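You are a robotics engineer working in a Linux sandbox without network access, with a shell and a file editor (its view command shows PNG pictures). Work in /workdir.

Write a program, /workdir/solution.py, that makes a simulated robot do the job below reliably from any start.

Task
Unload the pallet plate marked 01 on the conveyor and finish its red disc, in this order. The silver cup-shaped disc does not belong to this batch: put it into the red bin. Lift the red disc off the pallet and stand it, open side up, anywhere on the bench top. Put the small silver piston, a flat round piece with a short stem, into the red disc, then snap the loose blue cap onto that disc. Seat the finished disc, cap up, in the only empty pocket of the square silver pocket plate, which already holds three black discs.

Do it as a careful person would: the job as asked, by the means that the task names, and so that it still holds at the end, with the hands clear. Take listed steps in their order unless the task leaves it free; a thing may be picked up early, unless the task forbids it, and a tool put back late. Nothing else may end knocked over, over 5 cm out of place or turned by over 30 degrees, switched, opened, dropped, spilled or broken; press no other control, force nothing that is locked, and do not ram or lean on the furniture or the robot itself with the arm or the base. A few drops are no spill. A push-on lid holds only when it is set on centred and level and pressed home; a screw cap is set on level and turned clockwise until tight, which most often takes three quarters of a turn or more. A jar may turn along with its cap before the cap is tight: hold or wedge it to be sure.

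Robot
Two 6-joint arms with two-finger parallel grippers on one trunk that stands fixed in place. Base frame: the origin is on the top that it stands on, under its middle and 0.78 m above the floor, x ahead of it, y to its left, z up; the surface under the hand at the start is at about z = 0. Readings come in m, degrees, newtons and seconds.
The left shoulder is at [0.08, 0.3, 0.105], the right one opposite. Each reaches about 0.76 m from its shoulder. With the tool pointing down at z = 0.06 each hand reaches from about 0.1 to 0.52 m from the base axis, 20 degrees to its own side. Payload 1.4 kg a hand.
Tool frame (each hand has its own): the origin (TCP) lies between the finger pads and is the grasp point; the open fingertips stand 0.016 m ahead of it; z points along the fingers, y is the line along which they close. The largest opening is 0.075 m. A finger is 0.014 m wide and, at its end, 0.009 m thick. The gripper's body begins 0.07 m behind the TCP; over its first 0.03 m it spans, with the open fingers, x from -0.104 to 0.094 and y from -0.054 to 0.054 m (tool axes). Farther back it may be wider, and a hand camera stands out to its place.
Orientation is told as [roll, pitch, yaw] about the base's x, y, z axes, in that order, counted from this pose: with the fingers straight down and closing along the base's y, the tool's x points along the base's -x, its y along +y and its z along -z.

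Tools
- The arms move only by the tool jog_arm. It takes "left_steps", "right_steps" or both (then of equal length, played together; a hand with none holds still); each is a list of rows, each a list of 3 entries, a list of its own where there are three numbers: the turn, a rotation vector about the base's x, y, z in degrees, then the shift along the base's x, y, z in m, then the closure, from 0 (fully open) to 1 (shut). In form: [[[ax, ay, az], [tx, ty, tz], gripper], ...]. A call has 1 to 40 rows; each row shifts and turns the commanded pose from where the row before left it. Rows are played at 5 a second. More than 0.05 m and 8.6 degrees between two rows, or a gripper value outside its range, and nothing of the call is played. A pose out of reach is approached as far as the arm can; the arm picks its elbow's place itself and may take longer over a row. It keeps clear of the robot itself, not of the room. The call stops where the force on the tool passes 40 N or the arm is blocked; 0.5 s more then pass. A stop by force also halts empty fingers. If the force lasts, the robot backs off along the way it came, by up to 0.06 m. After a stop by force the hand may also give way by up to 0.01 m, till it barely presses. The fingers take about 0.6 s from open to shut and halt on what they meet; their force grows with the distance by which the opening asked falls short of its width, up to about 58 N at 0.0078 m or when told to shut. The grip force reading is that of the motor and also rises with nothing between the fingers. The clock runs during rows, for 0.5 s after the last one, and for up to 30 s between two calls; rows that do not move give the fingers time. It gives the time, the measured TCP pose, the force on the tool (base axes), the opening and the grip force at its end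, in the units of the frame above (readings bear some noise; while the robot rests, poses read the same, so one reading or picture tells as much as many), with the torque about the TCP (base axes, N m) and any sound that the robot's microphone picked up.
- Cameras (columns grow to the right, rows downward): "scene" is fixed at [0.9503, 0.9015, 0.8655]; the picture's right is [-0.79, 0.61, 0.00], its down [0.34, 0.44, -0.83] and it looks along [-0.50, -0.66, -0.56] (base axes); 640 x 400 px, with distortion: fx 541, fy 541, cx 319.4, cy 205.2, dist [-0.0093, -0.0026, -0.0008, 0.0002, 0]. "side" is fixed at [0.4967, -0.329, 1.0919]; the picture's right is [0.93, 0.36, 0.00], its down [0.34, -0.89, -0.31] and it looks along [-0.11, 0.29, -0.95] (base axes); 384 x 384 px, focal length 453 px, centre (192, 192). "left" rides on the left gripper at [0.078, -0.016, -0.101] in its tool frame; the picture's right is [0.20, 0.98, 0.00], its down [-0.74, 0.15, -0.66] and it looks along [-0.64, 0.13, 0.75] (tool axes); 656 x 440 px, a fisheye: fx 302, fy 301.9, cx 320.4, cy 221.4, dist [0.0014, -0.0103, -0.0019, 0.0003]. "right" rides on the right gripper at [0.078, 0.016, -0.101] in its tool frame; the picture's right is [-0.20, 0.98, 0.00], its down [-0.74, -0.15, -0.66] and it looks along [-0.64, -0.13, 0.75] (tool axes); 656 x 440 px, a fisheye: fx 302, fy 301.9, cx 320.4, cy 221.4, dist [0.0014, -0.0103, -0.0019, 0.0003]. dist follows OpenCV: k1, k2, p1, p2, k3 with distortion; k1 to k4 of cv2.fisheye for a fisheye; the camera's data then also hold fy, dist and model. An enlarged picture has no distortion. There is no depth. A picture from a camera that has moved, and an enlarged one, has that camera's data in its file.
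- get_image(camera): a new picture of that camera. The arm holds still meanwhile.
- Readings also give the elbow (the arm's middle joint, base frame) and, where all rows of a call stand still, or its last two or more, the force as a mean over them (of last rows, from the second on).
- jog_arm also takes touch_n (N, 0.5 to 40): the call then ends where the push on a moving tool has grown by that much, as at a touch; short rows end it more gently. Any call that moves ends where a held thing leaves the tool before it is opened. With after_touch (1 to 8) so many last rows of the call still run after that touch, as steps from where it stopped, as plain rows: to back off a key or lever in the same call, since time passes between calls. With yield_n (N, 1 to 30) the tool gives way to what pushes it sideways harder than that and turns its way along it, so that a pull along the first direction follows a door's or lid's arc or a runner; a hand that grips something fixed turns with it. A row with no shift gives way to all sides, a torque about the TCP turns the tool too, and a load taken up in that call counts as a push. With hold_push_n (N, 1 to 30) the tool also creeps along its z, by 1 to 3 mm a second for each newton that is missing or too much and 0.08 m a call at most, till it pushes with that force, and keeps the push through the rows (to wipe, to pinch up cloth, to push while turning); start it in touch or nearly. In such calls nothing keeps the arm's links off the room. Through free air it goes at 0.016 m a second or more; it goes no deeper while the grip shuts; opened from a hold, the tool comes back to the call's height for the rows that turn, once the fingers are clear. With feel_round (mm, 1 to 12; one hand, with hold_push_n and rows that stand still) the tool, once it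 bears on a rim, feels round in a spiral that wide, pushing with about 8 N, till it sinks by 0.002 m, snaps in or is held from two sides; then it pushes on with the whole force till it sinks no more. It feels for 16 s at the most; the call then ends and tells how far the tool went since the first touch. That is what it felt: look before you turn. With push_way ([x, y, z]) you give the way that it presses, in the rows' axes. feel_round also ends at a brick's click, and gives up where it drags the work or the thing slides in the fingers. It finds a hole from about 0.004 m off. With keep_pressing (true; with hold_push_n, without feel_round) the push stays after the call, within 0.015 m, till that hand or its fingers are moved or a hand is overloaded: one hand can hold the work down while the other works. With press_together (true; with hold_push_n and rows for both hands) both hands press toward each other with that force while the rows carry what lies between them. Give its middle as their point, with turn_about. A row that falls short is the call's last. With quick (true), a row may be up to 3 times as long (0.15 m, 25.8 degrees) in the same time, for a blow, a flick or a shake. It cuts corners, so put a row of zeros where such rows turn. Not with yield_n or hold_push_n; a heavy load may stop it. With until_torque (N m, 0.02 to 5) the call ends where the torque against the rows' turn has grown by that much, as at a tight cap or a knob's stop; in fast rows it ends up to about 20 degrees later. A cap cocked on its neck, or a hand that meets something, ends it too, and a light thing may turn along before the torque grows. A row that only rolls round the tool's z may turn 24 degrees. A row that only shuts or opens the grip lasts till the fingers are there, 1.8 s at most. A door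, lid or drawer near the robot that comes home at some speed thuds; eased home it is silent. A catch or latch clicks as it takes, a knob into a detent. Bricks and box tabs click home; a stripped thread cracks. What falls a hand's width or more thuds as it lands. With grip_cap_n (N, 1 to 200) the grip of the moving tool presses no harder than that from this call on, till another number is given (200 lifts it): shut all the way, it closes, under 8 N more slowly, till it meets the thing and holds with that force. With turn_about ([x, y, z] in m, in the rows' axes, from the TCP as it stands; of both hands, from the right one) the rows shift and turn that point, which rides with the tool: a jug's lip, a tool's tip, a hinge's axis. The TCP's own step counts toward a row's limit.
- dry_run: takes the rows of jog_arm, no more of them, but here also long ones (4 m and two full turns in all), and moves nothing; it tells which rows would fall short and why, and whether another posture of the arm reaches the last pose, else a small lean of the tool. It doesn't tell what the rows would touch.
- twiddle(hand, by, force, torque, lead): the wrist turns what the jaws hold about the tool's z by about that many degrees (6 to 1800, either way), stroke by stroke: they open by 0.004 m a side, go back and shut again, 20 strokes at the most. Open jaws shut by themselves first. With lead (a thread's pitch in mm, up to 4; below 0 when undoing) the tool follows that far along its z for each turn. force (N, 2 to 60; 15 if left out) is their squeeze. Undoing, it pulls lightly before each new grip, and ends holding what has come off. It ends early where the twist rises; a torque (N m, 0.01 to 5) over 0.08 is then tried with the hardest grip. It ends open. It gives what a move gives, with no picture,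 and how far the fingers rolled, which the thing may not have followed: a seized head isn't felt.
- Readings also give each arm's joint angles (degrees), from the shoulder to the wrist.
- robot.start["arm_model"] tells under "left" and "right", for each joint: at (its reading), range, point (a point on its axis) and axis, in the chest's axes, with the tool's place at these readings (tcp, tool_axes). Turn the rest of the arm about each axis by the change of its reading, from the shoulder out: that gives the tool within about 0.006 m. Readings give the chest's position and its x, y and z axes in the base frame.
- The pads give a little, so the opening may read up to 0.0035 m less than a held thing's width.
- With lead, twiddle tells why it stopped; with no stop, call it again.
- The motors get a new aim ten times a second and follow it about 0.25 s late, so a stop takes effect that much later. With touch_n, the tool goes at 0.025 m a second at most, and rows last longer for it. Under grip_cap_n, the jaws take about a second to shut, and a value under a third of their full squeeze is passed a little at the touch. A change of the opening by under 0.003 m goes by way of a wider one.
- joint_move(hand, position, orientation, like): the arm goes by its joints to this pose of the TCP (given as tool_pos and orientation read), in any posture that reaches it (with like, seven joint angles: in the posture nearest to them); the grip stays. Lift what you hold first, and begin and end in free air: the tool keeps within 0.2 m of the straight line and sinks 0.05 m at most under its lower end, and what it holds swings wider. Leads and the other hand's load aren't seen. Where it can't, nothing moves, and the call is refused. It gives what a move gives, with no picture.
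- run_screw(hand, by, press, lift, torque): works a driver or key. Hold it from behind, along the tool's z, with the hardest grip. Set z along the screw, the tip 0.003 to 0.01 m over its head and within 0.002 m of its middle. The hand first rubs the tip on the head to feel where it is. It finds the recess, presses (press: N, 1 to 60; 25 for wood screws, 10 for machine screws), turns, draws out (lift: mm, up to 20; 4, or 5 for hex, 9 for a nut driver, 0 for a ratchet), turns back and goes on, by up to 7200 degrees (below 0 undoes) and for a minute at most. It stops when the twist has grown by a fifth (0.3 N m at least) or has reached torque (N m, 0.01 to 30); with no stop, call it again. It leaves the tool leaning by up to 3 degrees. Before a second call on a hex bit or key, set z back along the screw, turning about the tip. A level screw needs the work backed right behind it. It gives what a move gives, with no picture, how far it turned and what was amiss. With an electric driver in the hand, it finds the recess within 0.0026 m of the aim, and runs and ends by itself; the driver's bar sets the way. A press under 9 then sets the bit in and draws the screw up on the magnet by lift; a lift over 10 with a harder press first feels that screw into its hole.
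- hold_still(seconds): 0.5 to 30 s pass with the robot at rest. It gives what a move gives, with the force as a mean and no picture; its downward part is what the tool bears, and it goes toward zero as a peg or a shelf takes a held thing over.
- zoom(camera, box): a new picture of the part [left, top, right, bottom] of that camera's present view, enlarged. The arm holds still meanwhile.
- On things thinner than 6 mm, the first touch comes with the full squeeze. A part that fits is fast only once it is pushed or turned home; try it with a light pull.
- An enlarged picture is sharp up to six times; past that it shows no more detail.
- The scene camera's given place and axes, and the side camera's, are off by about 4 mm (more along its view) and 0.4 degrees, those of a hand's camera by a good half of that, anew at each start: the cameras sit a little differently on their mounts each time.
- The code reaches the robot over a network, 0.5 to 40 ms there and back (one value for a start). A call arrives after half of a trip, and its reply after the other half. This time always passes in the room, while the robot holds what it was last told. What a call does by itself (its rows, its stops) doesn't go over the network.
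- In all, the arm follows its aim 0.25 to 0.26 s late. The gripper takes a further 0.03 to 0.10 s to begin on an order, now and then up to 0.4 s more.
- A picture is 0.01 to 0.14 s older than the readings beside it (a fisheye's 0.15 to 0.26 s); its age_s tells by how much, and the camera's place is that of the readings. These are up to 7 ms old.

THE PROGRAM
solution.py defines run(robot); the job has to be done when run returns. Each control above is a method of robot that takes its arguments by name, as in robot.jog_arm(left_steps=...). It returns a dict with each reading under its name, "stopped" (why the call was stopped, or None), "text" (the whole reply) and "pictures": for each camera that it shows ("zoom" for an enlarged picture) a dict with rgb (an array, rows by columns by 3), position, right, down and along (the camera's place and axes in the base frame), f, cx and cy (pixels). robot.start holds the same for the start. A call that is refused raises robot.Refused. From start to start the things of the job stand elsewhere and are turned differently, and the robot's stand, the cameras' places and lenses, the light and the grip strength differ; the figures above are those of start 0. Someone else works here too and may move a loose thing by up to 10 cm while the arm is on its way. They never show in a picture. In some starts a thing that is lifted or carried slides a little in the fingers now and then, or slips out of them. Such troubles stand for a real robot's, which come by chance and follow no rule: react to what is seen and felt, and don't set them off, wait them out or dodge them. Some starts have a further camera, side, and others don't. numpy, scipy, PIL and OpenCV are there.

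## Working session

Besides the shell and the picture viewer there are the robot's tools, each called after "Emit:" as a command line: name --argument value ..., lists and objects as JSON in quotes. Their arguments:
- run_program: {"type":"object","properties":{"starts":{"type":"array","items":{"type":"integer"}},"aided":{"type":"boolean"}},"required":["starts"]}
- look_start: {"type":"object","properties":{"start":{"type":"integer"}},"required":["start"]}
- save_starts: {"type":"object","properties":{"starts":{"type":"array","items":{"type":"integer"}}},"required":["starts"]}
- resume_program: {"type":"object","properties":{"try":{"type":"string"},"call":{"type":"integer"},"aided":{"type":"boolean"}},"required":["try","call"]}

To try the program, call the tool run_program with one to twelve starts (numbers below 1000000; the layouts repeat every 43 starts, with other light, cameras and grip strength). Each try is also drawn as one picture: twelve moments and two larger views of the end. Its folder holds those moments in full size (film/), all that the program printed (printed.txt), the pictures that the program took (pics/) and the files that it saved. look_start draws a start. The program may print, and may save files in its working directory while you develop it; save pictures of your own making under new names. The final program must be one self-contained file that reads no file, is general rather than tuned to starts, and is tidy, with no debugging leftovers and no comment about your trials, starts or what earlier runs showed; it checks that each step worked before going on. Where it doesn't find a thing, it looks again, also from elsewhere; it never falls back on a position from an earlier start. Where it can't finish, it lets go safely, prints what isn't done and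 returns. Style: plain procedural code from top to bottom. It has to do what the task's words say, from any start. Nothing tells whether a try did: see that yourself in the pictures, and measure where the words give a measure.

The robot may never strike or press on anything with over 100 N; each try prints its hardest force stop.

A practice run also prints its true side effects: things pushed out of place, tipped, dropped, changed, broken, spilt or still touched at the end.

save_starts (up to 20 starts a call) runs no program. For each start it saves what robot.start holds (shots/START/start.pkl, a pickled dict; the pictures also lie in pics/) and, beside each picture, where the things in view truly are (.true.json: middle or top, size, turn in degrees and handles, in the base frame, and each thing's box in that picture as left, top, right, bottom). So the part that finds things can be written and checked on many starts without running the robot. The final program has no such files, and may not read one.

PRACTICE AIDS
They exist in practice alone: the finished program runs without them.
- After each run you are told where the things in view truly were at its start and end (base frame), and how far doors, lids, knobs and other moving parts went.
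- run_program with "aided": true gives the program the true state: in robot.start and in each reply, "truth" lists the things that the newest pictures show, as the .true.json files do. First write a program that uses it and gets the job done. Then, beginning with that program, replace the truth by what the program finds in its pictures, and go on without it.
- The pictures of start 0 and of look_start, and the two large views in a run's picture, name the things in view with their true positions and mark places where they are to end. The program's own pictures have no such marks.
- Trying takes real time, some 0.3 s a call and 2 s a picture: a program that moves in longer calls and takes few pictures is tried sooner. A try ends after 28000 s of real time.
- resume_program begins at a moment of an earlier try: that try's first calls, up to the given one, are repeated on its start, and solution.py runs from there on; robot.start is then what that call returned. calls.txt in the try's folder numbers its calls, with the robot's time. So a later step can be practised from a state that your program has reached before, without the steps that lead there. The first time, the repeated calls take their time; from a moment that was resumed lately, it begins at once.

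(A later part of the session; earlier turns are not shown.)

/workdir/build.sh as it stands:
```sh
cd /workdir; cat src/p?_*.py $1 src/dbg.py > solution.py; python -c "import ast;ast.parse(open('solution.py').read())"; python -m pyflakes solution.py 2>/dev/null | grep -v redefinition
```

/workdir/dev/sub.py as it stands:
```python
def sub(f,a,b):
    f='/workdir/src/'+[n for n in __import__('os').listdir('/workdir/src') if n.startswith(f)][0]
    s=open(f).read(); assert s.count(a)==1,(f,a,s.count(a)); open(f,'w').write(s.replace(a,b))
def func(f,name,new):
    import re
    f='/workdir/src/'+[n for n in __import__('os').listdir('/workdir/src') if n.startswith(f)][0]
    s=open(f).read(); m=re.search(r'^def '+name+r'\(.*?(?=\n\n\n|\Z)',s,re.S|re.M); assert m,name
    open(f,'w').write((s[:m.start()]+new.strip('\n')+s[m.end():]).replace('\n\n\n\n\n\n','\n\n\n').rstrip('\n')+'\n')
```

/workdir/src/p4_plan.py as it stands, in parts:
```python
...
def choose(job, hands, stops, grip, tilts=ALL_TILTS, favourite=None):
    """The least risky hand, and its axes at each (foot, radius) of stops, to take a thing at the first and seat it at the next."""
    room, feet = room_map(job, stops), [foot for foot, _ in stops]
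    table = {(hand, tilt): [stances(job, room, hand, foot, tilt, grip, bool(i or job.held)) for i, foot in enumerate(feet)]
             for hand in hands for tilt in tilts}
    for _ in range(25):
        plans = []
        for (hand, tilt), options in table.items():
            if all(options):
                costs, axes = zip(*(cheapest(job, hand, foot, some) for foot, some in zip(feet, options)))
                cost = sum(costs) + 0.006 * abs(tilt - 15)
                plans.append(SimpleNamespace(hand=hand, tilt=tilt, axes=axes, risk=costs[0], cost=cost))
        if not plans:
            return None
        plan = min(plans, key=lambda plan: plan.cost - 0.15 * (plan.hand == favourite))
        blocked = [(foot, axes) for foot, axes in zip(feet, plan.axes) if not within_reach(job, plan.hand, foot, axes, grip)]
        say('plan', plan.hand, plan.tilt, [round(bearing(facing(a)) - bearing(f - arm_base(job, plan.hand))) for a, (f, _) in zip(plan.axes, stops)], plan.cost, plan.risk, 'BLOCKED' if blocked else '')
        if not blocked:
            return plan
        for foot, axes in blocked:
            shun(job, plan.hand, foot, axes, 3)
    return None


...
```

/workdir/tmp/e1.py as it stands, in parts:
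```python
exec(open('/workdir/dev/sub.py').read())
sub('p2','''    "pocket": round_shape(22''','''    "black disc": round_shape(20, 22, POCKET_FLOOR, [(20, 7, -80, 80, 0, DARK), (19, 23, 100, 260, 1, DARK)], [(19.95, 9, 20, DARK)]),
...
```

Emit:
run_program --starts '[100,101,102,103,104,105,106,107,108,109]' --aided true

```text
start 100: the program ran to its end; ended at 333 s after 232 calls; force stops 0; side effects: none; picture: runs/049_start100/film.png
truly, at the start (base frame, m): disc middle [0.514, -0.015, 0.161], turned 0.0 degrees; rejects bin middle [0.26, -0.333, 0.025], turned -112.0 degrees; disc middle [0.514, 0.111, 0.161], turned 0.0 degrees; work bench top [0.175, 0.4, 0.0], turned 0.0 degrees; piston middle [0.213, 0.172, 0.008], turned -23.0 degrees; silver plate second pocket top [0.297, -0.009, 0.008], turned 0.0 degrees; emergency stop middle [0.44, 0.399, 0.081], slid to 0.0 (shut 0.0, open 0.008); conveyor stop button middle [0.382, 0.399, 0.06], slid to -0.0 (shut 0.0, open 0.004); conveyor start button middle [0.382, 0.438, 0.06], slid to -0.0 (shut 0.0, open 0.004); parts scale middle [0.538, -0.35, 0.009], turned 0.0 degrees; belt speed dial middle [0.391, 0.485, 0.064], turned to 0.0 degrees (shut -45.0, open 45.0); parts scale tare button middle [0.59, -0.412, 0.019], slid to -0.0 (shut 0.0, open 0.002); cap middle [0.2, -0.202, 0.004], turned 0.0 degrees; disc middle [0.363, -0.075, 0.019], turned 0.0 degrees; destination switch middle [0.393, 0.553, 0.064], turned to -45.0 degrees (shut -45.0, open 45.0); main switch middle [0.446, 0.553, 0.064], turned to 90.0 degrees (shut 0.0, open 90.0)
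truly, at the end (base frame, m): disc middle [0.25, -0.335, 0.016], turned -9.0 degrees; rejects bin middle [0.26, -0.333, 0.025], turned -112.0 degrees; disc middle [0.297, -0.01, 0.021], turned 9.0 degrees; work bench top [0.175, 0.4, 0.0], turned 0.0 degrees; piston middle [0.296, -0.01, 0.021], turned -104.0 degrees; silver plate second pocket top [0.297, -0.009, 0.008], turned 0.0 degrees; conveyor start button middle [0.382, 0.438, 0.06], slid to -0.0 (shut 0.0, open 0.004); conveyor stop button middle [0.382, 0.399, 0.06], slid to -0.0 (shut 0.0, open 0.004); belt speed dial middle [0.391, 0.485, 0.064], turned to 0.0 degrees (shut -45.0, open 45.0); disc tray middle [0.215, 0.55, 0.008], turned 0.0 degrees; destination switch middle [0.393, 0.553, 0.064], turned to -45.0 degrees (shut -45.0, open 45.0); emergency stop middle [0.44, 0.399, 0.081], slid to 0.0 (shut 0.0, open 0.008); main switch middle [0.446, 0.553, 0.064], turned to 90.0 degrees (shut 0.0, open 90.0); pallet gate middle [0.421, 0.65, 0.135], slid to 0.0 (shut 0.0, open 0.024); parts scale middle [0.538, -0.35, 0.009], turned 0.0 degrees; disc middle [0.297, -0.075, 0.019], turned 0.0 degrees
truly, parts that move: emergency stop slides from 0 (shut) to 8 (open) mm: 0 at the start, 0 to 0 on the way, 0 at the end; conveyor stop button slides from 0 (shut) to 4 (open) mm: -0 at the start, -0 to -0 on the way, -0 at the end; conveyor start button slides from 0 (shut) to 4 (open) mm: -0 at the start, -0 to -0 on the way, -0 at the end; belt speed dial turns from -45 (shut) to 45 (open) degrees: 0 at the start, 0 to 0 on the way, 0 at the end; parts scale tare button slides from 0 (shut) to 2 (open) mm: -0 at the start, -0 to -0 on the way, -0 at the end; destination switch turns from -45 (shut) to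 45 (open) degrees: -45 at the start, -45 to -45 on the way, -45 at the end; main switch turns from 0 (shut) to 90 (open) degrees: 90 at the start, 90 to 90 on the way, 90 at the end; pallet gate slides from 0 (shut) to 24 (open) mm: 0 at the start, 0 to 0 on the way, 0 at the end

start 101: the program ran to its end; ended at 297 s after 213 calls; force stops 0; side effects: none; picture: runs/049_start101/film.png
truly, at the start (base frame, m): disc middle [0.564, -0.065, 0.161], turned 0.0 degrees; rejects bin middle [0.395, -0.278, 0.025], turned 65.0 degrees; disc middle [0.564, 0.061, 0.161], turned 0.0 degrees; work bench top [0.225, 0.35, 0.0], turned 0.0 degrees; piston middle [0.41, 0.185, 0.008], turned -68.0 degrees; silver plate second pocket top [0.41, 0.073, 0.008], turned 0.0 degrees; conveyor stop button middle [0.432, 0.349, 0.06], slid to -0.0 (shut 0.0, open 0.004); emergency stop middle [0.49, 0.349, 0.081], slid to 0.0 (shut 0.0, open 0.008); conveyor start button middle [0.432, 0.388, 0.06], slid to -0.0 (shut 0.0, open 0.004); belt speed dial middle [0.441, 0.435, 0.064], turned to 0.0 degrees (shut -45.0, open 45.0); destination switch middle [0.443, 0.503, 0.064], turned to -45.0 degrees (shut -45.0, open 45.0); cap middle [0.313, -0.12, 0.004], turned 0.0 degrees; main switch middle [0.496, 0.503, 0.064], turned to 90.0 degrees (shut 0.0, open 90.0); parts scale middle [0.588, -0.4, 0.009], turned 0.0 degrees; cap middle [0.476, 0.073, 0.031], turned 0.0 degrees; disc middle [0.476, 0.073, 0.019], turned 0.0 degrees
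truly, at the end (base frame, m): disc middle [0.388, -0.274, 0.016], turned -49.0 degrees; rejects bin middle [0.395, -0.278, 0.025], turned 65.0 degrees; disc middle [0.41, 0.074, 0.021], turned 43.0 degrees; work bench top [0.225, 0.35, 0.0], turned 0.0 degrees; piston middle [0.41, 0.074, 0.021], turned -77.0 degrees; silver plate second pocket top [0.41, 0.073, 0.008], turned 0.0 degrees; disc tray middle [0.265, 0.5, 0.008], turned 0.0 degrees; belt speed dial middle [0.441, 0.435, 0.064], turned to 0.0 degrees (shut -45.0, open 45.0); conveyor start button middle [0.432, 0.388, 0.06], slid to -0.0 (shut 0.0, open 0.004); destination switch middle [0.443, 0.503, 0.064], turned to -45.0 degrees (shut -45.0, open 45.0); conveyor stop button middle [0.432, 0.349, 0.06], slid to -0.0 (shut 0.0, open 0.004); pallet gate middle [0.471, 0.6, 0.135], slid to 0.0 (shut 0.0, open 0.024); emergency stop middle [0.49, 0.349, 0.081], slid to 0.0 (shut 0.0, open 0.008); main switch middle [0.496, 0.503, 0.064], turned to 90.0 degrees (shut 0.0, open 90.0); measure button middle [0.336, 0.71, 0.027], slid to -0.0 (shut 0.0, open 0.004); parts scale middle [0.588, -0.4, 0.009], turned 0.0 degrees
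truly, parts that move: conveyor stop button slides from 0 (shut) to 4 (open) mm: -0 at the start, -0 to -0 on the way, -0 at the end; emergency stop slides from 0 (shut) to 8 (open) mm: 0 at the start, 0 to 0 on the way, 0 at the end; conveyor start button slides from 0 (shut) to 4 (open) mm: -0 at the start, -0 to -0 on the way, -0 at the end; belt speed dial turns from -45 (shut) to 45 (open) degrees: 0 at the start, 0 to 0 on the way, 0 at the end; destination switch turns from -45 (shut) to 45 (open) degrees: -45 at the start, -45 to -45 on the way, -45 at the end; main switch turns from 0 (shut) to 90 (open) degrees: 90 at the start, 90 to 90 on the way, 90 at the end; pallet gate slides from 0 (shut) to 24 (open) mm: 0 at the start, 0 to 0 on the way, 0 at the end; measure button slides from 0 (shut) to 4 (open) mm: -0 at the start, -0 to -0 on the way, -0 at the end

start 102: the program ran to its end; ended at 345 s after 236 calls; force stops 0; side effects: none; picture: runs/049_start102/film.png
truly, at the start (base frame, m): disc middle [0.564, -0.065, 0.161], turned 0.0 degrees; rejects bin middle [0.371, -0.28, 0.025], turned 89.0 degrees; disc middle [0.564, 0.061, 0.161], turned 0.0 degrees; work bench top [0.225, 0.35, 0.0], turned 0.0 degrees; piston middle [0.33, 0.368, 0.008], turned -139.0 degrees; silver plate second pocket top [0.347, 0.171, 0.008], turned 0.0 degrees; conveyor stop button middle [0.432, 0.349, 0.06], slid to -0.0 (shut 0.0, open 0.004); emergency stop middle [0.49, 0.349, 0.081], slid to 0.0 (shut 0.0, open 0.008); conveyor start button middle [0.432, 0.388, 0.06], slid to -0.0 (shut 0.0, open 0.004); belt speed dial middle [0.441, 0.435, 0.064], turned to 0.0 degrees (shut -45.0, open 45.0); cap middle [0.413, 0.171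, 0.031], turned 0.0 degrees; disc middle [0.413, 0.171, 0.019], turned 0.0 degrees; pocket plate middle [0.38, 0.138, 0.008], turned 0.0 degrees; destination switch middle [0.443, 0.503, 0.064], turned to -45.0 degrees (shut -45.0, open 45.0); disc middle [0.413, 0.105, 0.019], turned 0.0 degrees; disc middle [0.347, 0.105, 0.019], turned 0.0 degrees
truly, at the end (base frame, m): disc middle [0.359, -0.298, 0.016], turned 24.0 degrees; rejects bin middle [0.371, -0.28, 0.025], turned 89.0 degrees; disc middle [0.345, 0.171, 0.021], turned 119.0 degrees; work bench top [0.225, 0.35, 0.0], turned 0.0 degrees; piston middle [0.345, 0.171, 0.021], turned -61.0 degrees; silver plate second pocket top [0.347, 0.171, 0.008], turned 0.0 degrees; disc tray middle [0.265, 0.5, 0.008], turned 0.0 degrees; belt speed dial middle [0.441, 0.435, 0.064], turned to 0.0 degrees (shut -45.0, open 45.0); conveyor start button middle [0.432, 0.388, 0.06], slid to -0.0 (shut 0.0, open 0.004); destination switch middle [0.443, 0.503, 0.064], turned to -45.0 degrees (shut -45.0, open 45.0); conveyor stop button middle [0.432, 0.349, 0.06], slid to -0.0 (shut 0.0, open 0.004); pallet gate middle [0.471, 0.6, 0.135], slid to 0.0 (shut 0.0, open 0.024); emergency stop middle [0.49, 0.349, 0.081], slid to 0.0 (shut 0.0, open 0.008); main switch middle [0.496, 0.503, 0.064], turned to 90.0 degrees (shut 0.0, open 90.0); cap middle [0.345, 0.171, 0.033], turned 79.0 degrees; measure button middle [0.336, 0.71, 0.027], slid to -0.0 (shut 0.0, open 0.004)
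truly, parts that move: conveyor stop button slides from 0 (shut) to 4 (open) mm: -0 at the start, -0 to -0 on the way, -0 at the end; emergency stop slides from 0 (shut) to 8 (open) mm: 0 at the start, 0 to 0 on the way, 0 at the end; conveyor start button slides from 0 (shut) to 4 (open) mm: -0 at the start, -0 to -0 on the way, -0 at the end; belt speed dial turns from -45 (shut) to 45 (open) degrees: 0 at the start, 0 to 0 on the way, 0 at the end; destination switch turns from -45 (shut) to 45 (open) degrees: -45 at the start, -45 to -45 on the way, -45 at the end; pallet gate slides from 0 (shut) to 24 (open) mm: 0 at the start, 0 to 0 on the way, 0 at the end; main switch turns from 0 (shut) to 90 (open) degrees: 90 at the start, 90 to 90 on the way, 90 at the end; measure button slides from 0 (shut) to 4 (open) mm: -0 at the start, -0 to -0 on the way, -0 at the end

start 103: the program ran to its end; ended at 258 s after 190 calls; force stops 0; side effects: none; picture: runs/049_start103/film.png
truly, at the start (base frame, m): disc middle [0.564, -0.265, 0.161], turned 0.0 degrees; rejects bin middle [0.224, -0.336, 0.025], turned 110.0 degrees; disc middle [0.564, -0.139, 0.161], turned 0.0 degrees; work bench top [0.225, 0.15, 0.0], turned 0.0 degrees; piston middle [0.162, 0.093, 0.008], turned 163.0 degrees; silver plate second pocket top [0.347, -0.009, 0.008], turned 0.0 degrees; destination switch middle [0.443, 0.303, 0.064], turned to -45.0 degrees (shut -45.0, open 45.0); belt speed dial middle [0.441, 0.235, 0.064], turned to 0.0 degrees (shut -45.0, open 45.0); main switch middle [0.496, 0.303, 0.064], turned to 90.0 degrees (shut 0.0, open 90.0); pallet gate middle [0.471, 0.4, 0.135], slid to 0.0 (shut 0.0, open 0.024); conveyor start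 button middle [0.432, 0.188, 0.06], slid to -0.0 (shut 0.0, open 0.004); conveyor stop button middle [0.432, 0.149, 0.06], slid to -0.0 (shut 0.0, open 0.004); disc tray middle [0.265, 0.3, 0.008], turned 0.0 degrees; emergency stop middle [0.49, 0.149, 0.081], slid to 0.0 (shut 0.0, open 0.008); cap middle [0.25, -0.202, 0.004], turned 0.0 degrees; pallet plate middle [0.595, -0.202, 0.13], turned 0.0 degrees
truly, at the end (base frame, m): disc middle [0.221, -0.326, 0.016], turned -74.0 degrees; rejects bin middle [0.224, -0.336, 0.025], turned 110.0 degrees; disc middle [0.346, -0.01, 0.021], turned 31.0 degrees; work bench top [0.225, 0.15, 0.0], turned 0.0 degrees; piston middle [0.346, -0.01, 0.021], turned 121.0 degrees; silver plate second pocket top [0.347, -0.009, 0.008], turned 0.0 degrees; measure button middle [0.336, 0.51, 0.027], slid to -0.0 (shut 0.0, open 0.004); disc tray middle [0.265, 0.3, 0.008], turned 0.0 degrees; pallet gate middle [0.471, 0.4, 0.135], slid to 0.0 (shut 0.0, open 0.024); destination switch middle [0.443, 0.303, 0.064], turned to -45.0 degrees (shut -45.0, open 45.0); press ram middle [0.4, 0.7, 0.195], slid to 0.0 (shut 0.0, open 0.066); belt speed dial middle [0.441, 0.235, 0.064], turned to 0.0 degrees (shut -45.0, open 45.0); press lever middle [0.435, 0.655, 0.32], turned to -0.0 degrees (shut 0.0, open 90.0); main switch middle [0.496, 0.303, 0.064], turned to 90.0 degrees (shut 0.0, open 90.0); conveyor start button middle [0.432, 0.188, 0.06], slid to -0.0 (shut 0.0, open 0.004); conveyor stop button middle [0.432, 0.149, 0.06], slid to -0.0 (shut 0.0, open 0.004)
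truly, parts that move: destination switch turns from -45 (shut) to 45 (open) degrees: -45 at the start, -45 to -45 on the way, -45 at the end; belt speed dial turns from -45 (shut) to 45 (open) degrees: 0 at the start, 0 to 0 on the way, 0 at the end; main switch turns from 0 (shut) to 90 (open) degrees: 90 at the start, 90 to 90 on the way, 90 at the end; pallet gate slides from 0 (shut) to 24 (open) mm: 0 at the start, 0 to 0 on the way, 0 at the end; conveyor start button slides from 0 (shut) to 4 (open) mm: -0 at the start, -0 to -0 on the way, -0 at the end; conveyor stop button slides from 0 (shut) to 4 (open) mm: -0 at the start, -0 to -0 on the way, -0 at the end; emergency stop slides from 0 (shut) to 8 (open) mm: 0 at the start, 0 to 0 on the way, 0 at the end; measure button slides from 0 (shut) to 4 (open) mm: -0 at the start, -0 to -0 on the way, -0 at the end

start 104: the program ran to its end; ended at 282 s after 198 calls; force stops 0; side effects: none; picture: runs/049_start104/film.png
truly, at the start (base frame, m): disc middle [0.514, -0.015, 0.161], turned 0.0 degrees; rejects bin middle [0.445, -0.127, 0.025], turned -82.0 degrees; disc middle [0.514, 0.111, 0.161], turned 0.0 degrees; work bench top [0.175, 0.4, 0.0], turned 0.0 degrees; piston middle [0.391, 0.197, 0.008], turned -110.0 degrees; silver plate second pocket top [0.404, 0.123, 0.008], turned 0.0 degrees; emergency stop middle [0.44, 0.399, 0.081], slid to 0.0 (shut 0.0, open 0.008); conveyor stop button middle [0.382, 0.399, 0.06], slid to -0.0 (shut 0.0, open 0.004); conveyor start button middle [0.382, 0.438, 0.06], slid to -0.0 (shut 0.0, open 0.004); parts scale middle [0.538, -0.35, 0.009], turned 0.0 degrees; belt speed dial middle [0.391, 0.485, 0.064], turned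 to 0.0 degrees (shut -45.0, open 45.0); cap middle [0.47, 0.123, 0.031], turned 0.0 degrees; disc middle [0.47, 0.123, 0.019], turned 0.0 degrees; pocket plate middle [0.437, 0.09, 0.008], turned 0.0 degrees; parts scale tare button middle [0.59, -0.412, 0.019], slid to -0.0 (shut 0.0, open 0.002); destination switch middle [0.393, 0.553, 0.064], turned to -45.0 degrees (shut -45.0, open 45.0)
truly, at the end (base frame, m): disc middle [0.441, -0.129, 0.016], turned -99.0 degrees; rejects bin middle [0.445, -0.127, 0.025], turned -82.0 degrees; disc middle [0.402, 0.123, 0.021], turned 59.0 degrees; work bench top [0.175, 0.4, 0.0], turned 0.0 degrees; piston middle [0.402, 0.124, 0.021], turned -122.0 degrees; silver plate second pocket top [0.404, 0.123, 0.008], turned 0.0 degrees; conveyor start button middle [0.382, 0.438, 0.06], slid to -0.0 (shut 0.0, open 0.004); conveyor stop button middle [0.382, 0.399, 0.06], slid to -0.0 (shut 0.0, open 0.004); disc tray middle [0.215, 0.55, 0.008], turned 0.0 degrees; belt speed dial middle [0.391, 0.485, 0.064], turned to 0.0 degrees (shut -45.0, open 45.0); destination switch middle [0.393, 0.553, 0.064], turned to -45.0 degrees (shut -45.0, open 45.0); emergency stop middle [0.44, 0.399, 0.081], slid to 0.0 (shut 0.0, open 0.008); main switch middle [0.446, 0.553, 0.064], turned to 90.0 degrees (shut 0.0, open 90.0); pallet gate middle [0.421, 0.65, 0.135], slid to 0.0 (shut 0.0, open 0.024); measure button middle [0.286, 0.76, 0.027], slid to -0.0 (shut 0.0, open 0.004); parts scale middle [0.538, -0.35, 0.009], turned 0.0 degrees
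truly, parts that move: emergency stop slides from 0 (shut) to 8 (open) mm: 0 at the start, 0 to 0 on the way, 0 at the end; conveyor stop button slides from 0 (shut) to 4 (open) mm: -0 at the start, -0 to -0 on the way, -0 at the end; conveyor start button slides from 0 (shut) to 4 (open) mm: -0 at the start, -0 to -0 on the way, -0 at the end; belt speed dial turns from -45 (shut) to 45 (open) degrees: 0 at the start, 0 to 0 on the way, 0 at the end; parts scale tare button slides from 0 (shut) to 2 (open) mm: -0 at the start, -0 to -0 on the way, -0 at the end; destination switch turns from -45 (shut) to 45 (open) degrees: -45 at the start, -45 to -45 on the way, -45 at the end; main switch turns from 0 (shut) to 90 (open) degrees: 90 at the start, 90 to 90 on the way, 90 at the end; pallet gate slides from 0 (shut) to 24 (open) mm: 0 at the start, 0 to 0 on the way, 0 at the end

start 105: the program ran to its end; ended at 417 s after 264 calls; force stops 0; side effects: none; picture: runs/049_start105/film.png
truly, at the start (base frame, m): disc middle [0.564, -0.065, 0.161], turned 0.0 degrees; rejects bin middle [0.37, -0.338, 0.025], turned 55.0 degrees; disc middle [0.564, 0.061, 0.161], turned 0.0 degrees; work bench top [0.225, 0.35, 0.0], turned 0.0 degrees; piston middle [0.223, 0.121, 0.008], turned 115.0 degrees; silver plate second pocket top [0.347, -0.006, 0.008], turned 0.0 degrees; conveyor stop button middle [0.432, 0.349, 0.06], slid to -0.0 (shut 0.0, open 0.004); emergency stop middle [0.49, 0.349, 0.081], slid to 0.0 (shut 0.0, open 0.008); conveyor start button middle [0.432, 0.388, 0.06], slid to -0.0 (shut 0.0, open 0.004); belt speed dial middle [0.441, 0.435, 0.064], turned to 0.0 degrees (shut -45.0, open 45.0); cap middle [0.25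, -0.199, 0.004], turned 0.0 degrees; destination switch middle [0.443, 0.503, 0.064], turned to -45.0 degrees (shut -45.0, open 45.0); main switch middle [0.496, 0.503, 0.064], turned to 90.0 degrees (shut 0.0, open 90.0); parts scale middle [0.588, -0.4, 0.009], turned 0.0 degrees; disc middle [0.413, -0.072, 0.019], turned 0.0 degrees; disc middle [0.347, -0.072, 0.019], turned 0.0 degrees
truly, at the end (base frame, m): disc middle [0.357, -0.332, 0.016], turned -112.0 degrees; rejects bin middle [0.37, -0.338, 0.025], turned 55.0 degrees; disc middle [0.346, -0.007, 0.021], turned 0.0 degrees; work bench top [0.225, 0.35, 0.0], turned 0.0 degrees; piston middle [0.346, -0.007, 0.021], turned 120.0 degrees; silver plate second pocket top [0.347, -0.006, 0.008], turned 0.0 degrees; disc tray middle [0.265, 0.5, 0.008], turned 0.0 degrees; belt speed dial middle [0.441, 0.435, 0.064], turned to 0.0 degrees (shut -45.0, open 45.0); conveyor start button middle [0.432, 0.388, 0.06], slid to -0.0 (shut 0.0, open 0.004); destination switch middle [0.443, 0.503, 0.064], turned to -45.0 degrees (shut -45.0, open 45.0); conveyor stop button middle [0.432, 0.349, 0.06], slid to -0.0 (shut 0.0, open 0.004); pallet gate middle [0.471, 0.6, 0.135], slid to 0.0 (shut 0.0, open 0.024); emergency stop middle [0.49, 0.349, 0.081], slid to 0.0 (shut 0.0, open 0.008); main switch middle [0.496, 0.503, 0.064], turned to 90.0 degrees (shut 0.0, open 90.0); measure button middle [0.336, 0.71, 0.027], slid to -0.0 (shut 0.0, open 0.004); parts scale middle [0.588, -0.4, 0.009], turned 0.0 degrees
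truly, parts that move: conveyor stop button slides from 0 (shut) to 4 (open) mm: -0 at the start, -0 to -0 on the way, -0 at the end; emergency stop slides from 0 (shut) to 8 (open) mm: 0 at the start, 0 to 0 on the way, 0 at the end; conveyor start button slides from 0 (shut) to 4 (open) mm: -0 at the start, -0 to -0 on the way, -0 at the end; belt speed dial turns from -45 (shut) to 45 (open) degrees: 0 at the start, 0 to 0 on the way, 0 at the end; destination switch turns from -45 (shut) to 45 (open) degrees: -45 at the start, -45 to -45 on the way, -45 at the end; main switch turns from 0 (shut) to 90 (open) degrees: 90 at the start, 90 to 90 on the way, 90 at the end; pallet gate slides from 0 (shut) to 24 (open) mm: 0 at the start, 0 to 0 on the way, 0 at the end; measure button slides from 0 (shut) to 4 (open) mm: -0 at the start, -0 to -0 on the way, -0 at the end

start 106: the program ran to its end; ended at 296 s after 210 calls; force stops 0; side effects: none; picture: runs/049_start106/film.png
truly, at the start (base frame, m): disc middle [0.564, -0.065, 0.161], turned 0.0 degrees; rejects bin middle [0.28, -0.295, 0.025], turned -26.0 degrees; disc middle [0.564, 0.061, 0.161], turned 0.0 degrees; work bench top [0.225, 0.35, 0.0], turned 0.0 degrees; piston middle [0.116, 0.122, 0.008], turned 100.0 degrees; silver plate second pocket top [0.213, 0.073, 0.008], turned 0.0 degrees; conveyor stop button middle [0.432, 0.349, 0.06], slid to -0.0 (shut 0.0, open 0.004); emergency stop middle [0.49, 0.349, 0.081], slid to 0.0 (shut 0.0, open 0.008); conveyor start button middle [0.432, 0.388, 0.06], slid to -0.0 (shut 0.0, open 0.004); belt speed dial middle [0.441, 0.435, 0.064], turned to 0.0 degrees (shut -45.0, open 45.0); destination switch middle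 [0.443, 0.503, 0.064], turned to -45.0 degrees (shut -45.0, open 45.0); main switch middle [0.496, 0.503, 0.064], turned to 90.0 degrees (shut 0.0, open 90.0); parts scale middle [0.588, -0.4, 0.009], turned 0.0 degrees; cap middle [0.279, 0.073, 0.031], turned 0.0 degrees; disc tray middle [0.265, 0.5, 0.008], turned 0.0 degrees; disc middle [0.279, 0.073, 0.019], turned 0.0 degrees
truly, at the end (base frame, m): disc middle [0.273, -0.296, 0.016], turned -22.0 degrees; rejects bin middle [0.28, -0.295, 0.025], turned -26.0 degrees; disc middle [0.213, 0.071, 0.021], turned 3.0 degrees; work bench top [0.225, 0.35, 0.0], turned 0.0 degrees; piston middle [0.213, 0.071, 0.021], turned 86.0 degrees; silver plate second pocket top [0.213, 0.073, 0.008], turned 0.0 degrees; disc tray middle [0.265, 0.5, 0.008], turned 0.0 degrees; belt speed dial middle [0.441, 0.435, 0.064], turned to 0.0 degrees (shut -45.0, open 45.0); conveyor start button middle [0.432, 0.388, 0.06], slid to -0.0 (shut 0.0, open 0.004); destination switch middle [0.443, 0.503, 0.064], turned to -45.0 degrees (shut -45.0, open 45.0); conveyor stop button middle [0.432, 0.349, 0.06], slid to -0.0 (shut 0.0, open 0.004); pallet gate middle [0.471, 0.6, 0.135], slid to 0.0 (shut 0.0, open 0.024); emergency stop middle [0.49, 0.349, 0.081], slid to 0.0 (shut 0.0, open 0.008); main switch middle [0.496, 0.503, 0.064], turned to 90.0 degrees (shut 0.0, open 90.0); measure button middle [0.336, 0.71, 0.027], slid to -0.0 (shut 0.0, open 0.004); cap middle [0.213, 0.071, 0.033], turned -11.0 degrees
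truly, parts that move: conveyor stop button slides from 0 (shut) to 4 (open) mm: -0 at the start, -0 to -0 on the way, -0 at the end; emergency stop slides from 0 (shut) to 8 (open) mm: 0 at the start, 0 to 0 on the way, 0 at the end; conveyor start button slides from 0 (shut) to 4 (open) mm: -0 at the start, -0 to -0 on the way, -0 at the end; belt speed dial turns from -45 (shut) to 45 (open) degrees: 0 at the start, 0 to 0 on the way, 0 at the end; destination switch turns from -45 (shut) to 45 (open) degrees: -45 at the start, -45 to -45 on the way, -45 at the end; main switch turns from 0 (shut) to 90 (open) degrees: 90 at the start, 90 to 90 on the way, 90 at the end; pallet gate slides from 0 (shut) to 24 (open) mm: 0 at the start, 0 to 0 on the way, 0 at the end; measure button slides from 0 (shut) to 4 (open) mm: -0 at the start, -0 to -0 on the way, -0 at the end

start 107: the program ran to its end; ended at 329 s after 240 calls; force stops 0; side effects: none; picture: runs/049_start107/film.png
truly, at the start (base frame, m): disc middle [0.564, -0.165, 0.161], turned 0.0 degrees; rejects bin middle [0.418, -0.306, 0.025], turned 29.0 degrees; disc middle [0.564, -0.039, 0.161], turned 0.0 degrees; work bench top [0.225, 0.25, 0.0], turned 0.0 degrees; piston middle [0.175, 0.226, 0.008], turned -51.0 degrees; silver plate second pocket top [0.347, 0.049, 0.008], turned 0.0 degrees; conveyor start button middle [0.432, 0.288, 0.06], slid to -0.0 (shut 0.0, open 0.004); belt speed dial middle [0.441, 0.335, 0.064], turned to 0.0 degrees (shut -45.0, open 45.0); conveyor stop button middle [0.432, 0.249, 0.06], slid to -0.0 (shut 0.0, open 0.004); emergency stop middle [0.49, 0.249, 0.081], slid to 0.0 (shut 0.0, open 0.008); destination switch middle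 [0.443, 0.403, 0.064], turned to -45.0 degrees (shut -45.0, open 45.0); main switch middle [0.496, 0.403, 0.064], turned to 90.0 degrees (shut 0.0, open 90.0); disc tray middle [0.265, 0.4, 0.008], turned 0.0 degrees; pallet gate middle [0.471, 0.5, 0.135], slid to 0.0 (shut 0.0, open 0.024); cap middle [0.25, -0.144, 0.004], turned 0.0 degrees; cap middle [0.413, 0.049, 0.031], turned 0.0 degrees
truly, at the end (base frame, m): disc middle [0.414, -0.306, 0.016], turned 16.0 degrees; rejects bin middle [0.418, -0.306, 0.025], turned 29.0 degrees; disc middle [0.346, 0.048, 0.021], turned 49.0 degrees; work bench top [0.225, 0.25, 0.0], turned 0.0 degrees; piston middle [0.346, 0.048, 0.021], turned -56.0 degrees; silver plate second pocket top [0.347, 0.049, 0.008], turned 0.0 degrees; disc tray middle [0.265, 0.4, 0.008], turned 0.0 degrees; destination switch middle [0.443, 0.403, 0.064], turned to -45.0 degrees (shut -45.0, open 45.0); pallet gate middle [0.471, 0.5, 0.135], slid to 0.0 (shut 0.0, open 0.024); measure button middle [0.336, 0.61, 0.027], slid to -0.0 (shut 0.0, open 0.004); belt speed dial middle [0.441, 0.335, 0.064], turned to 0.0 degrees (shut -45.0, open 45.0); conveyor start button middle [0.432, 0.288, 0.06], slid to -0.0 (shut 0.0, open 0.004); main switch middle [0.496, 0.403, 0.064], turned to 90.0 degrees (shut 0.0, open 90.0); conveyor stop button middle [0.432, 0.249, 0.06], slid to -0.0 (shut 0.0, open 0.004); emergency stop middle [0.49, 0.249, 0.081], slid to 0.0 (shut 0.0, open 0.008); parts scale middle [0.588, -0.5, 0.009], turned 0.0 degrees
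truly, parts that move: conveyor start button slides from 0 (shut) to 4 (open) mm: -0 at the start, -0 to -0 on the way, -0 at the end; belt speed dial turns from -45 (shut) to 45 (open) degrees: 0 at the start, 0 to 0 on the way, 0 at the end; conveyor stop button slides from 0 (shut) to 4 (open) mm: -0 at the start, -0 to -0 on the way, -0 at the end; emergency stop slides from 0 (shut) to 8 (open) mm: 0 at the start, 0 to 0 on the way, 0 at the end; destination switch turns from -45 (shut) to 45 (open) degrees: -45 at the start, -45 to -45 on the way, -45 at the end; main switch turns from 0 (shut) to 90 (open) degrees: 90 at the start, 90 to 90 on the way, 90 at the end; pallet gate slides from 0 (shut) to 24 (open) mm: 0 at the start, 0 to 0 on the way, 0 at the end; measure button slides from 0 (shut) to 4 (open) mm: -0 at the start, -0 to -0 on the way, -0 at the end

start 108: the program ran to its end; ended at 357 s after 249 calls; force stops 0; side effects: none; picture: runs/049_start108/film.png
truly, at the start (base frame, m): disc middle [0.564, -0.065, 0.161], turned 0.0 degrees; rejects bin middle [0.365, -0.276, 0.025], turned 64.0 degrees; disc middle [0.564, 0.061, 0.161], turned 0.0 degrees; work bench top [0.225, 0.35, 0.0], turned 0.0 degrees; piston middle [0.204, 0.166, 0.008], turned -62.0 degrees; silver plate second pocket top [0.385, 0.073, 0.008], turned 0.0 degrees; conveyor stop button middle [0.432, 0.349, 0.06], slid to -0.0 (shut 0.0, open 0.004); emergency stop middle [0.49, 0.349, 0.081], slid to 0.0 (shut 0.0, open 0.008); conveyor start button middle [0.432, 0.388, 0.06], slid to -0.0 (shut 0.0, open 0.004); belt speed dial middle [0.441, 0.435, 0.064], turned to 0.0 degrees (shut -45.0, open 45.0); destination switch middle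 [0.443, 0.503, 0.064], turned to -45.0 degrees (shut -45.0, open 45.0); main switch middle [0.496, 0.503, 0.064], turned to 90.0 degrees (shut 0.0, open 90.0); cap middle [0.288, -0.12, 0.004], turned 0.0 degrees; parts scale middle [0.588, -0.4, 0.009], turned 0.0 degrees; cap middle [0.451, 0.073, 0.031], turned 0.0 degrees; disc middle [0.451, 0.073, 0.019], turned 0.0 degrees
truly, at the end (base frame, m): disc middle [0.352, -0.271, 0.016], turned -34.0 degrees; rejects bin middle [0.365, -0.276, 0.025], turned 64.0 degrees; disc middle [0.383, 0.073, 0.021], turned 43.0 degrees; work bench top [0.225, 0.35, 0.0], turned 0.0 degrees; piston middle [0.383, 0.073, 0.021], turned -60.0 degrees; silver plate second pocket top [0.385, 0.073, 0.008], turned 0.0 degrees; disc tray middle [0.265, 0.5, 0.008], turned 0.0 degrees; belt speed dial middle [0.441, 0.435, 0.064], turned to 0.0 degrees (shut -45.0, open 45.0); conveyor start button middle [0.432, 0.388, 0.06], slid to -0.0 (shut 0.0, open 0.004); destination switch middle [0.443, 0.503, 0.064], turned to -45.0 degrees (shut -45.0, open 45.0); conveyor stop button middle [0.432, 0.349, 0.06], slid to -0.0 (shut 0.0, open 0.004); pallet gate middle [0.471, 0.6, 0.135], slid to 0.0 (shut 0.0, open 0.024); emergency stop middle [0.49, 0.349, 0.081], slid to 0.0 (shut 0.0, open 0.008); main switch middle [0.496, 0.503, 0.064], turned to 90.0 degrees (shut 0.0, open 90.0); parts scale middle [0.588, -0.4, 0.009], turned 0.0 degrees; cap middle [0.383, 0.073, 0.033], turned 43.0 degrees
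truly, parts that move: conveyor stop button slides from 0 (shut) to 4 (open) mm: -0 at the start, -0 to -0 on the way, -0 at the end; emergency stop slides from 0 (shut) to 8 (open) mm: 0 at the start, 0 to 0 on the way, 0 at the end; conveyor start button slides from 0 (shut) to 4 (open) mm: -0 at the start, -0 to -0 on the way, -0 at the end; belt speed dial turns from -45 (shut) to 45 (open) degrees: 0 at the start, 0 to 0 on the way, 0 at the end; destination switch turns from -45 (shut) to 45 (open) degrees: -45 at the start, -45 to -45 on the way, -45 at the end; main switch turns from 0 (shut) to 90 (open) degrees: 90 at the start, 90 to 90 on the way, 90 at the end; pallet gate slides from 0 (shut) to 24 (open) mm: 0 at the start, 0 to 0 on the way, 0 at the end; measure button slides from 0 (shut) to 4 (open) mm: -0 at the start, -0 to -0 on the way, -0 at the end

start 109: the program ran to its end; ended at 294 s after 206 calls; force stops 0; side effects: none; picture: runs/049_start109/film.png
truly, at the start (base frame, m): disc middle [0.564, -0.015, 0.161], turned 0.0 degrees; rejects bin middle [0.334, -0.395, 0.025], turned -111.0 degrees; disc middle [0.564, 0.111, 0.161], turned 0.0 degrees; work bench top [0.225, 0.4, 0.0], turned 0.0 degrees; piston middle [0.377, 0.104, 0.008], turned -96.0 degrees; silver plate second pocket top [0.347, 0.026, 0.008], turned 0.0 degrees; conveyor stop button middle [0.432, 0.399, 0.06], slid to -0.0 (shut 0.0, open 0.004); emergency stop middle [0.49, 0.399, 0.081], slid to 0.0 (shut 0.0, open 0.008); conveyor start button middle [0.432, 0.438, 0.06], slid to -0.0 (shut 0.0, open 0.004); belt speed dial middle [0.441, 0.485, 0.064], turned to 0.0 degrees (shut -45.0, open 45.0); parts scale middle [0.588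, -0.35, 0.009], turned 0.0 degrees; cap middle [0.25, -0.167, 0.004], turned 0.0 degrees; destination switch middle [0.443, 0.553, 0.064], turned to -45.0 degrees (shut -45.0, open 45.0); disc middle [0.413, -0.04, 0.019], turned 0.0 degrees; main switch middle [0.496, 0.553, 0.064], turned to 90.0 degrees (shut 0.0, open 90.0); disc middle [0.347, -0.04, 0.019], turned 0.0 degrees
truly, at the end (base frame, m): disc middle [0.326, -0.387, 0.016], turned -100.0 degrees; rejects bin middle [0.334, -0.395, 0.025], turned -111.0 degrees; disc middle [0.346, 0.027, 0.021], turned -22.0 degrees; work bench top [0.225, 0.4, 0.0], turned 0.0 degrees; piston middle [0.346, 0.027, 0.021], turned -112.0 degrees; silver plate second pocket top [0.347, 0.026, 0.008], turned 0.0 degrees; disc tray middle [0.265, 0.55, 0.008], turned 0.0 degrees; conveyor start button middle [0.432, 0.438, 0.06], slid to -0.0 (shut 0.0, open 0.004); conveyor stop button middle [0.432, 0.399, 0.06], slid to -0.0 (shut 0.0, open 0.004); belt speed dial middle [0.441, 0.485, 0.064], turned to 0.0 degrees (shut -45.0, open 45.0); destination switch middle [0.443, 0.553, 0.064], turned to -45.0 degrees (shut -45.0, open 45.0); emergency stop middle [0.49, 0.399, 0.081], slid to 0.0 (shut 0.0, open 0.008); main switch middle [0.496, 0.553, 0.064], turned to 90.0 degrees (shut 0.0, open 90.0); pallet gate middle [0.471, 0.65, 0.135], slid to 0.0 (shut 0.0, open 0.024); measure button middle [0.336, 0.76, 0.027], slid to -0.0 (shut 0.0, open 0.004); parts scale middle [0.588, -0.35, 0.009], turned 0.0 degrees
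truly, parts that move: conveyor stop button slides from 0 (shut) to 4 (open) mm: -0 at the start, -0 to -0 on the way, -0 at the end; emergency stop slides from 0 (shut) to 8 (open) mm: 0 at the start, 0 to 0 on the way, 0 at the end; conveyor start button slides from 0 (shut) to 4 (open) mm: -0 at the start, -0 to -0 on the way, -0 at the end; belt speed dial turns from -45 (shut) to 45 (open) degrees: 0 at the start, 0 to 0 on the way, 0 at the end; destination switch turns from -45 (shut) to 45 (open) degrees: -45 at the start, -45 to -45 on the way, -45 at the end; main switch turns from 0 (shut) to 90 (open) degrees: 90 at the start, 90 to 90 on the way, 90 at the end; parts scale tare button slides from 0 (shut) to 2 (open) mm: -0 at the start, -0 to -0 on the way, -0 at the end; pallet gate slides from 0 (shut) to 24 (open) mm: 0 at the start, 0 to 0 on the way, 0 at the end
```

```bash
cd /workdir; python dev/sum.py 049; ls runs/049_start100; cat runs/049_start100/printed.txt | head
```

```text
049_start100 16:reach 20:DISCARD blk 53:STAND down 76:INSERT tip8 126:SNAP cap5.1F centre pressT 190:SEAT pk[-1.6,0.2,5.4]4.5 | 232 calls 479s
049_start101 10:DISCARD 42:STAND down 69:INSERT tip10 127:SNAP cap2.3F pressT 176:SEAT pk[2.2,-0.4,1.7]4.5 | 213 calls 414s
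049_start102 10:DISCARD 41:STAND down 68:INSERT 76:risk0.8 down tip10 154:SNAP cap4.5F pressT 198:SEAT pk[0.9,-0.8,1.3]4.14 | 236 calls 490s
049_start103 15:DISCARD 39:risk0.8 49:STAND down 72:INSERT tip8 120:SNAP cap7.1T 153:SEAT pk[0.0,1.3,5.6]3.882 | 190 calls 401s
049_start104 11:DISCARD 42:STAND down 67:INSERT tip9 115:SNAP cap3.6F pressT 160:SEAT pk[0.7,-1.0,2.2]4.5 | 198 calls 390s
049_start105 13:DISCARD 34:thud 36:LOST-silver 36:DISCARD 60:reach 69:risk2.7 73:risk1.6 90:risk0.8 97:STAND down 120:STAND 125:INSERT 135:BUMP-piston 137:INSERT tip7 186:SNAP cap7.1T 225:SEAT pk[1.9,2.1,0.4]4.5 | 264 calls 633s
049_start106 19:DISCARD 50:STAND 64:thud 65:LOST-red 65:STAND 78:INSERT tip10 130:SNAP cap5.4F pressT 171:SEAT pk[-2.7,-3.1,6.9]4.5 | 210 calls 417s
049_start107 13:DISCARD 46:STAND 61:thud 62:LOST-red 62:STAND 72:INSERT 94:thud 97:LOST-piston 97:INSERT tip8 152:SNAP cap3.6F pressT 200:SEAT pk[-1.3,-3.5,5.2]4.145 | 240 calls 482s
049_start108 10:DISCARD 35:risk1.0 42:STAND down 65:INSERT 81:BUMP-piston 83:INSERT tip9 156:SNAP cap5.6F pressT 205:SEAT pk[0.8,-0.9,2.4]4.5 | 249 calls 496s
049_start109 17:DISCARD 41:risk0.9 48:STAND down 73:INSERT tip8 117:SNAP cap4.8F pressT 169:SEAT pk[-0.4,-2.3,3.6]4.048 | 206 calls 412s
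calls.txt
film
film.png
log.pkl
out.txt
pics
printed.txt
solution.py
```

```bash
cd /workdir; cat > tmp/e.py <<'EOF'
exec(open('/workdir/dev/sub.py').read())
sub('p4','''"""The least risky hand, and its axes at each (foot, radius) of stops, to take a thing at the first and seat it at the next."""''',
'''"""The safest hand, and its axes at each (foot, radius) of stops, to take a thing at the first and seat it at the next."""''')
EOF
python tmp/e.py; sh build.sh; sed -n '/36 LOST/,/===== stand/p' runs/049_start105/out.txt | grep -v "^[0-9]* *->" | cut -c1-200 | head -70; sed -n '/===== stand/,/===== insert/p' runs/049_start105/out.txt | tail -22 | cut -c1-200
```

```text
36 LOST silver disc 0.0
36 ===== discard_silver_disc
38 confirm left silver disc None [(0.66, [241.0, -177.0, 0.0]), (0.55, [218.0, 132.0, 0.0])]
39    fit l silver disc 0.565 [251.5, -200.7, -11.9] ax [0.2, 0.2] d [10.5, -24.1, -11.9] err [-96, -129, -20] 0
41    fit l silver disc 0.152 [242.6, 117.3, -57.0] ax [-0.5, -5.5] d [24.4, -15.1, -57.0] err [-170, 123, -65] 0
43 confirm right silver disc None []
45 confirm left silver disc None [(0.74, [359.0, -106.0, 0.0]), (0.73, [430.0, -101.0, 0.0]), (0.53, [537.0, -107.0, 0.0])]
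46    fit l silver disc 0.507 [372.5, -136.0, -32.1] ax [4.2, 0.8] d [13.6, -30.3, -32.1] err [25, -64, -40] 0
48    fit l silver disc 0.609 [480.4, -170.3, -61.8] ax [0.3, -2.0] d [50.4, -69.1, -61.8] err [-37, -89, -62] 180
50 confirm right silver disc None [(0.65, [600.0, -458.0, 0.0]), (0.63, [202.0, 108.0, 0.0]), (0.58, [672.0, -280.0, 0.0])]
51    fit r silver disc 0.174 [690.8, -500.0, -61.5] ax [0.0, 1.6] d [90.8, -41.7, -61.5] err [174, -419, -61] 180
53    fit r silver disc 0.312 [215.5, 207.5, -85.7] ax [1.7, -3.8] d [13.3, 99.1, -85.7] err [-131, 279, -94] 0
56 confirm left silver disc None []
57 confirm right silver disc None [(0.65, [207.0, 128.0, 0.0])]
58    fit r silver disc 0.355 [228.7, 197.6, -66.6] ax [4.8, -4.9] d [21.9, 69.8, -66.6] err [-118, 270, -75] 0
60       # right hand out of reach, approached as far as the arm can: row 3 (row 3: joint 4 at its end (1 is at the shoulder); short by 0.006 m and 4.0 degrees)
61 confirm left silver disc None [(0.52, [508.0, -35.0, 0.0])]
62    fit l silver disc 0.261 [560.6, -94.3, -40.7] ax [2.1, -0.1] d [52.8, -59.7, -40.7] err [44, -13, -41] 180
64 confirm right silver disc None [(0.68, [206.0, 125.0, 0.0]), (0.5, [529.0, -60.0, 0.0])]
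65    fit r silver disc 0.428 [244.4, 249.1, -121.9] ax [0.7, 1.7] d [38.8, 124.2, -121.9] err [-103, 321, -130] 0
67    fit r silver disc 0.775 [511.0, -62.2, 3.3] ax [1.3, 0.1] d [-18.4, -2.1, 3.3] err [-6, 19, 3] 180
69 plan right 55 [45] 2.687 2.447 
71 confirm right silver disc [508.8, -61.3, 1.4] []
72    fit r silver disc 0.899 [510.2, -70.8, 1.0] ax [-0.8, 1.0] d [1.4, -9.6, -0.3] err [-7, 10, 1] 180
73 plan right 45 [-15] 1.56 1.38 
76    fit r silver disc 0.804 [509.3, -75.3, 1.5] ax [0.9, 1.0] d [-0.3, -4.2, 1.4] err [-8, 6, 1] 180
80    fit r silver disc 0.775 [509.7, -73.8, -0.7] ax [-0.7, 1.9] d [0.2, 0.6, -0.9] err [-7, 7, -1] 180
84 gripped silver disc 0.038 [11.7, -0.0, 28.2]
87 plan right 25 [15] 0.227 0.167 
89 confirm right bin [379.3, -333.1, 0.0] [(0.93, [361.0, -329.0, 0.0])]
90 plan right 25 [0] 0.831 0.771 
93 confirm right bin [361.2, -329.1, 0.0] [(0.94, [360.0, -327.0, 0.0])]
97 ===== stand_red_disc
97 ===== stand_red_disc
98 plan right 55 [0] 0.364 0.124 
100 confirm right red disc on the pallet [560.5, 69.6, 148.6] [(0.92, [556.0, 71.0, 152.0])]
101    fit r red disc on the pallet 0.977 [558.8, 73.8, 150.9] ax [-0.5, -0.0] d [3.3, 3.1, -1.5] err [-5, 13, 2] 0
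101      -> [557.0, 72.7, 149.2] offset [0.0, -0.1, 0.0, 0.8, 1.0, -2.0, 4.3]
102 plan right 55 [0] 0.364 0.124 
104    fit r red disc on the pallet 1.0 [555.5, 71.8, 149.8] ax [-0.5, -0.0] d [-1.5, -0.9, 0.5] err [-8, 11, 1] 0
104      -> [554.8, 71.5, 149.0] offset [0.0, -0.1, 0.0, 0.8, 1.2, -2.0, 4.4]
106 gripped red disc 0.039 [16.5, 0.0, 22.2]
109 spot [216.0, 0.0, 0.0]
112 spot [216.0, 0.0, 0.0]
114    fit r held red disc 0.545 [190.8, -50.9, 83.8] ax [-4.0, -5.1] d [5.4, 7.8, 3.6] err [-4, 9, 3] 0
115       # stopped in row 9 (right hand): the held thing left the tool; the commanded pose is now the measured one
116 set down [210.9, -8.8, 10.3]
119    fit r red disc 0.0 [210.1, -2.9, 13.3] ax [0.0, 0.0] d [-5.9, -2.9, 13.3] err [-13, 50, 13] 0
120 ===== stand_red_disc
121 plan right 15 [0] 0.072 0.072 
123 confirm right red disc [216.0, 0.0, 0.0] [(0.9, [215.0, -45.0, 1.0])]
124    fit r red disc 0.977 [213.4, -45.5, 2.0] ax [0.5, -1.3] d [-1.8, -0.4, 1.4] err [-10, 8, 2] 0
124      -> [214.1, -48.4, 0.6] offset [0.0, -0.2, 0.0, 1.2, 1.1, -1.5, 4.6]
125 plan right 15 [0] 0.059 0.059 
125 ===== insert_piston
```

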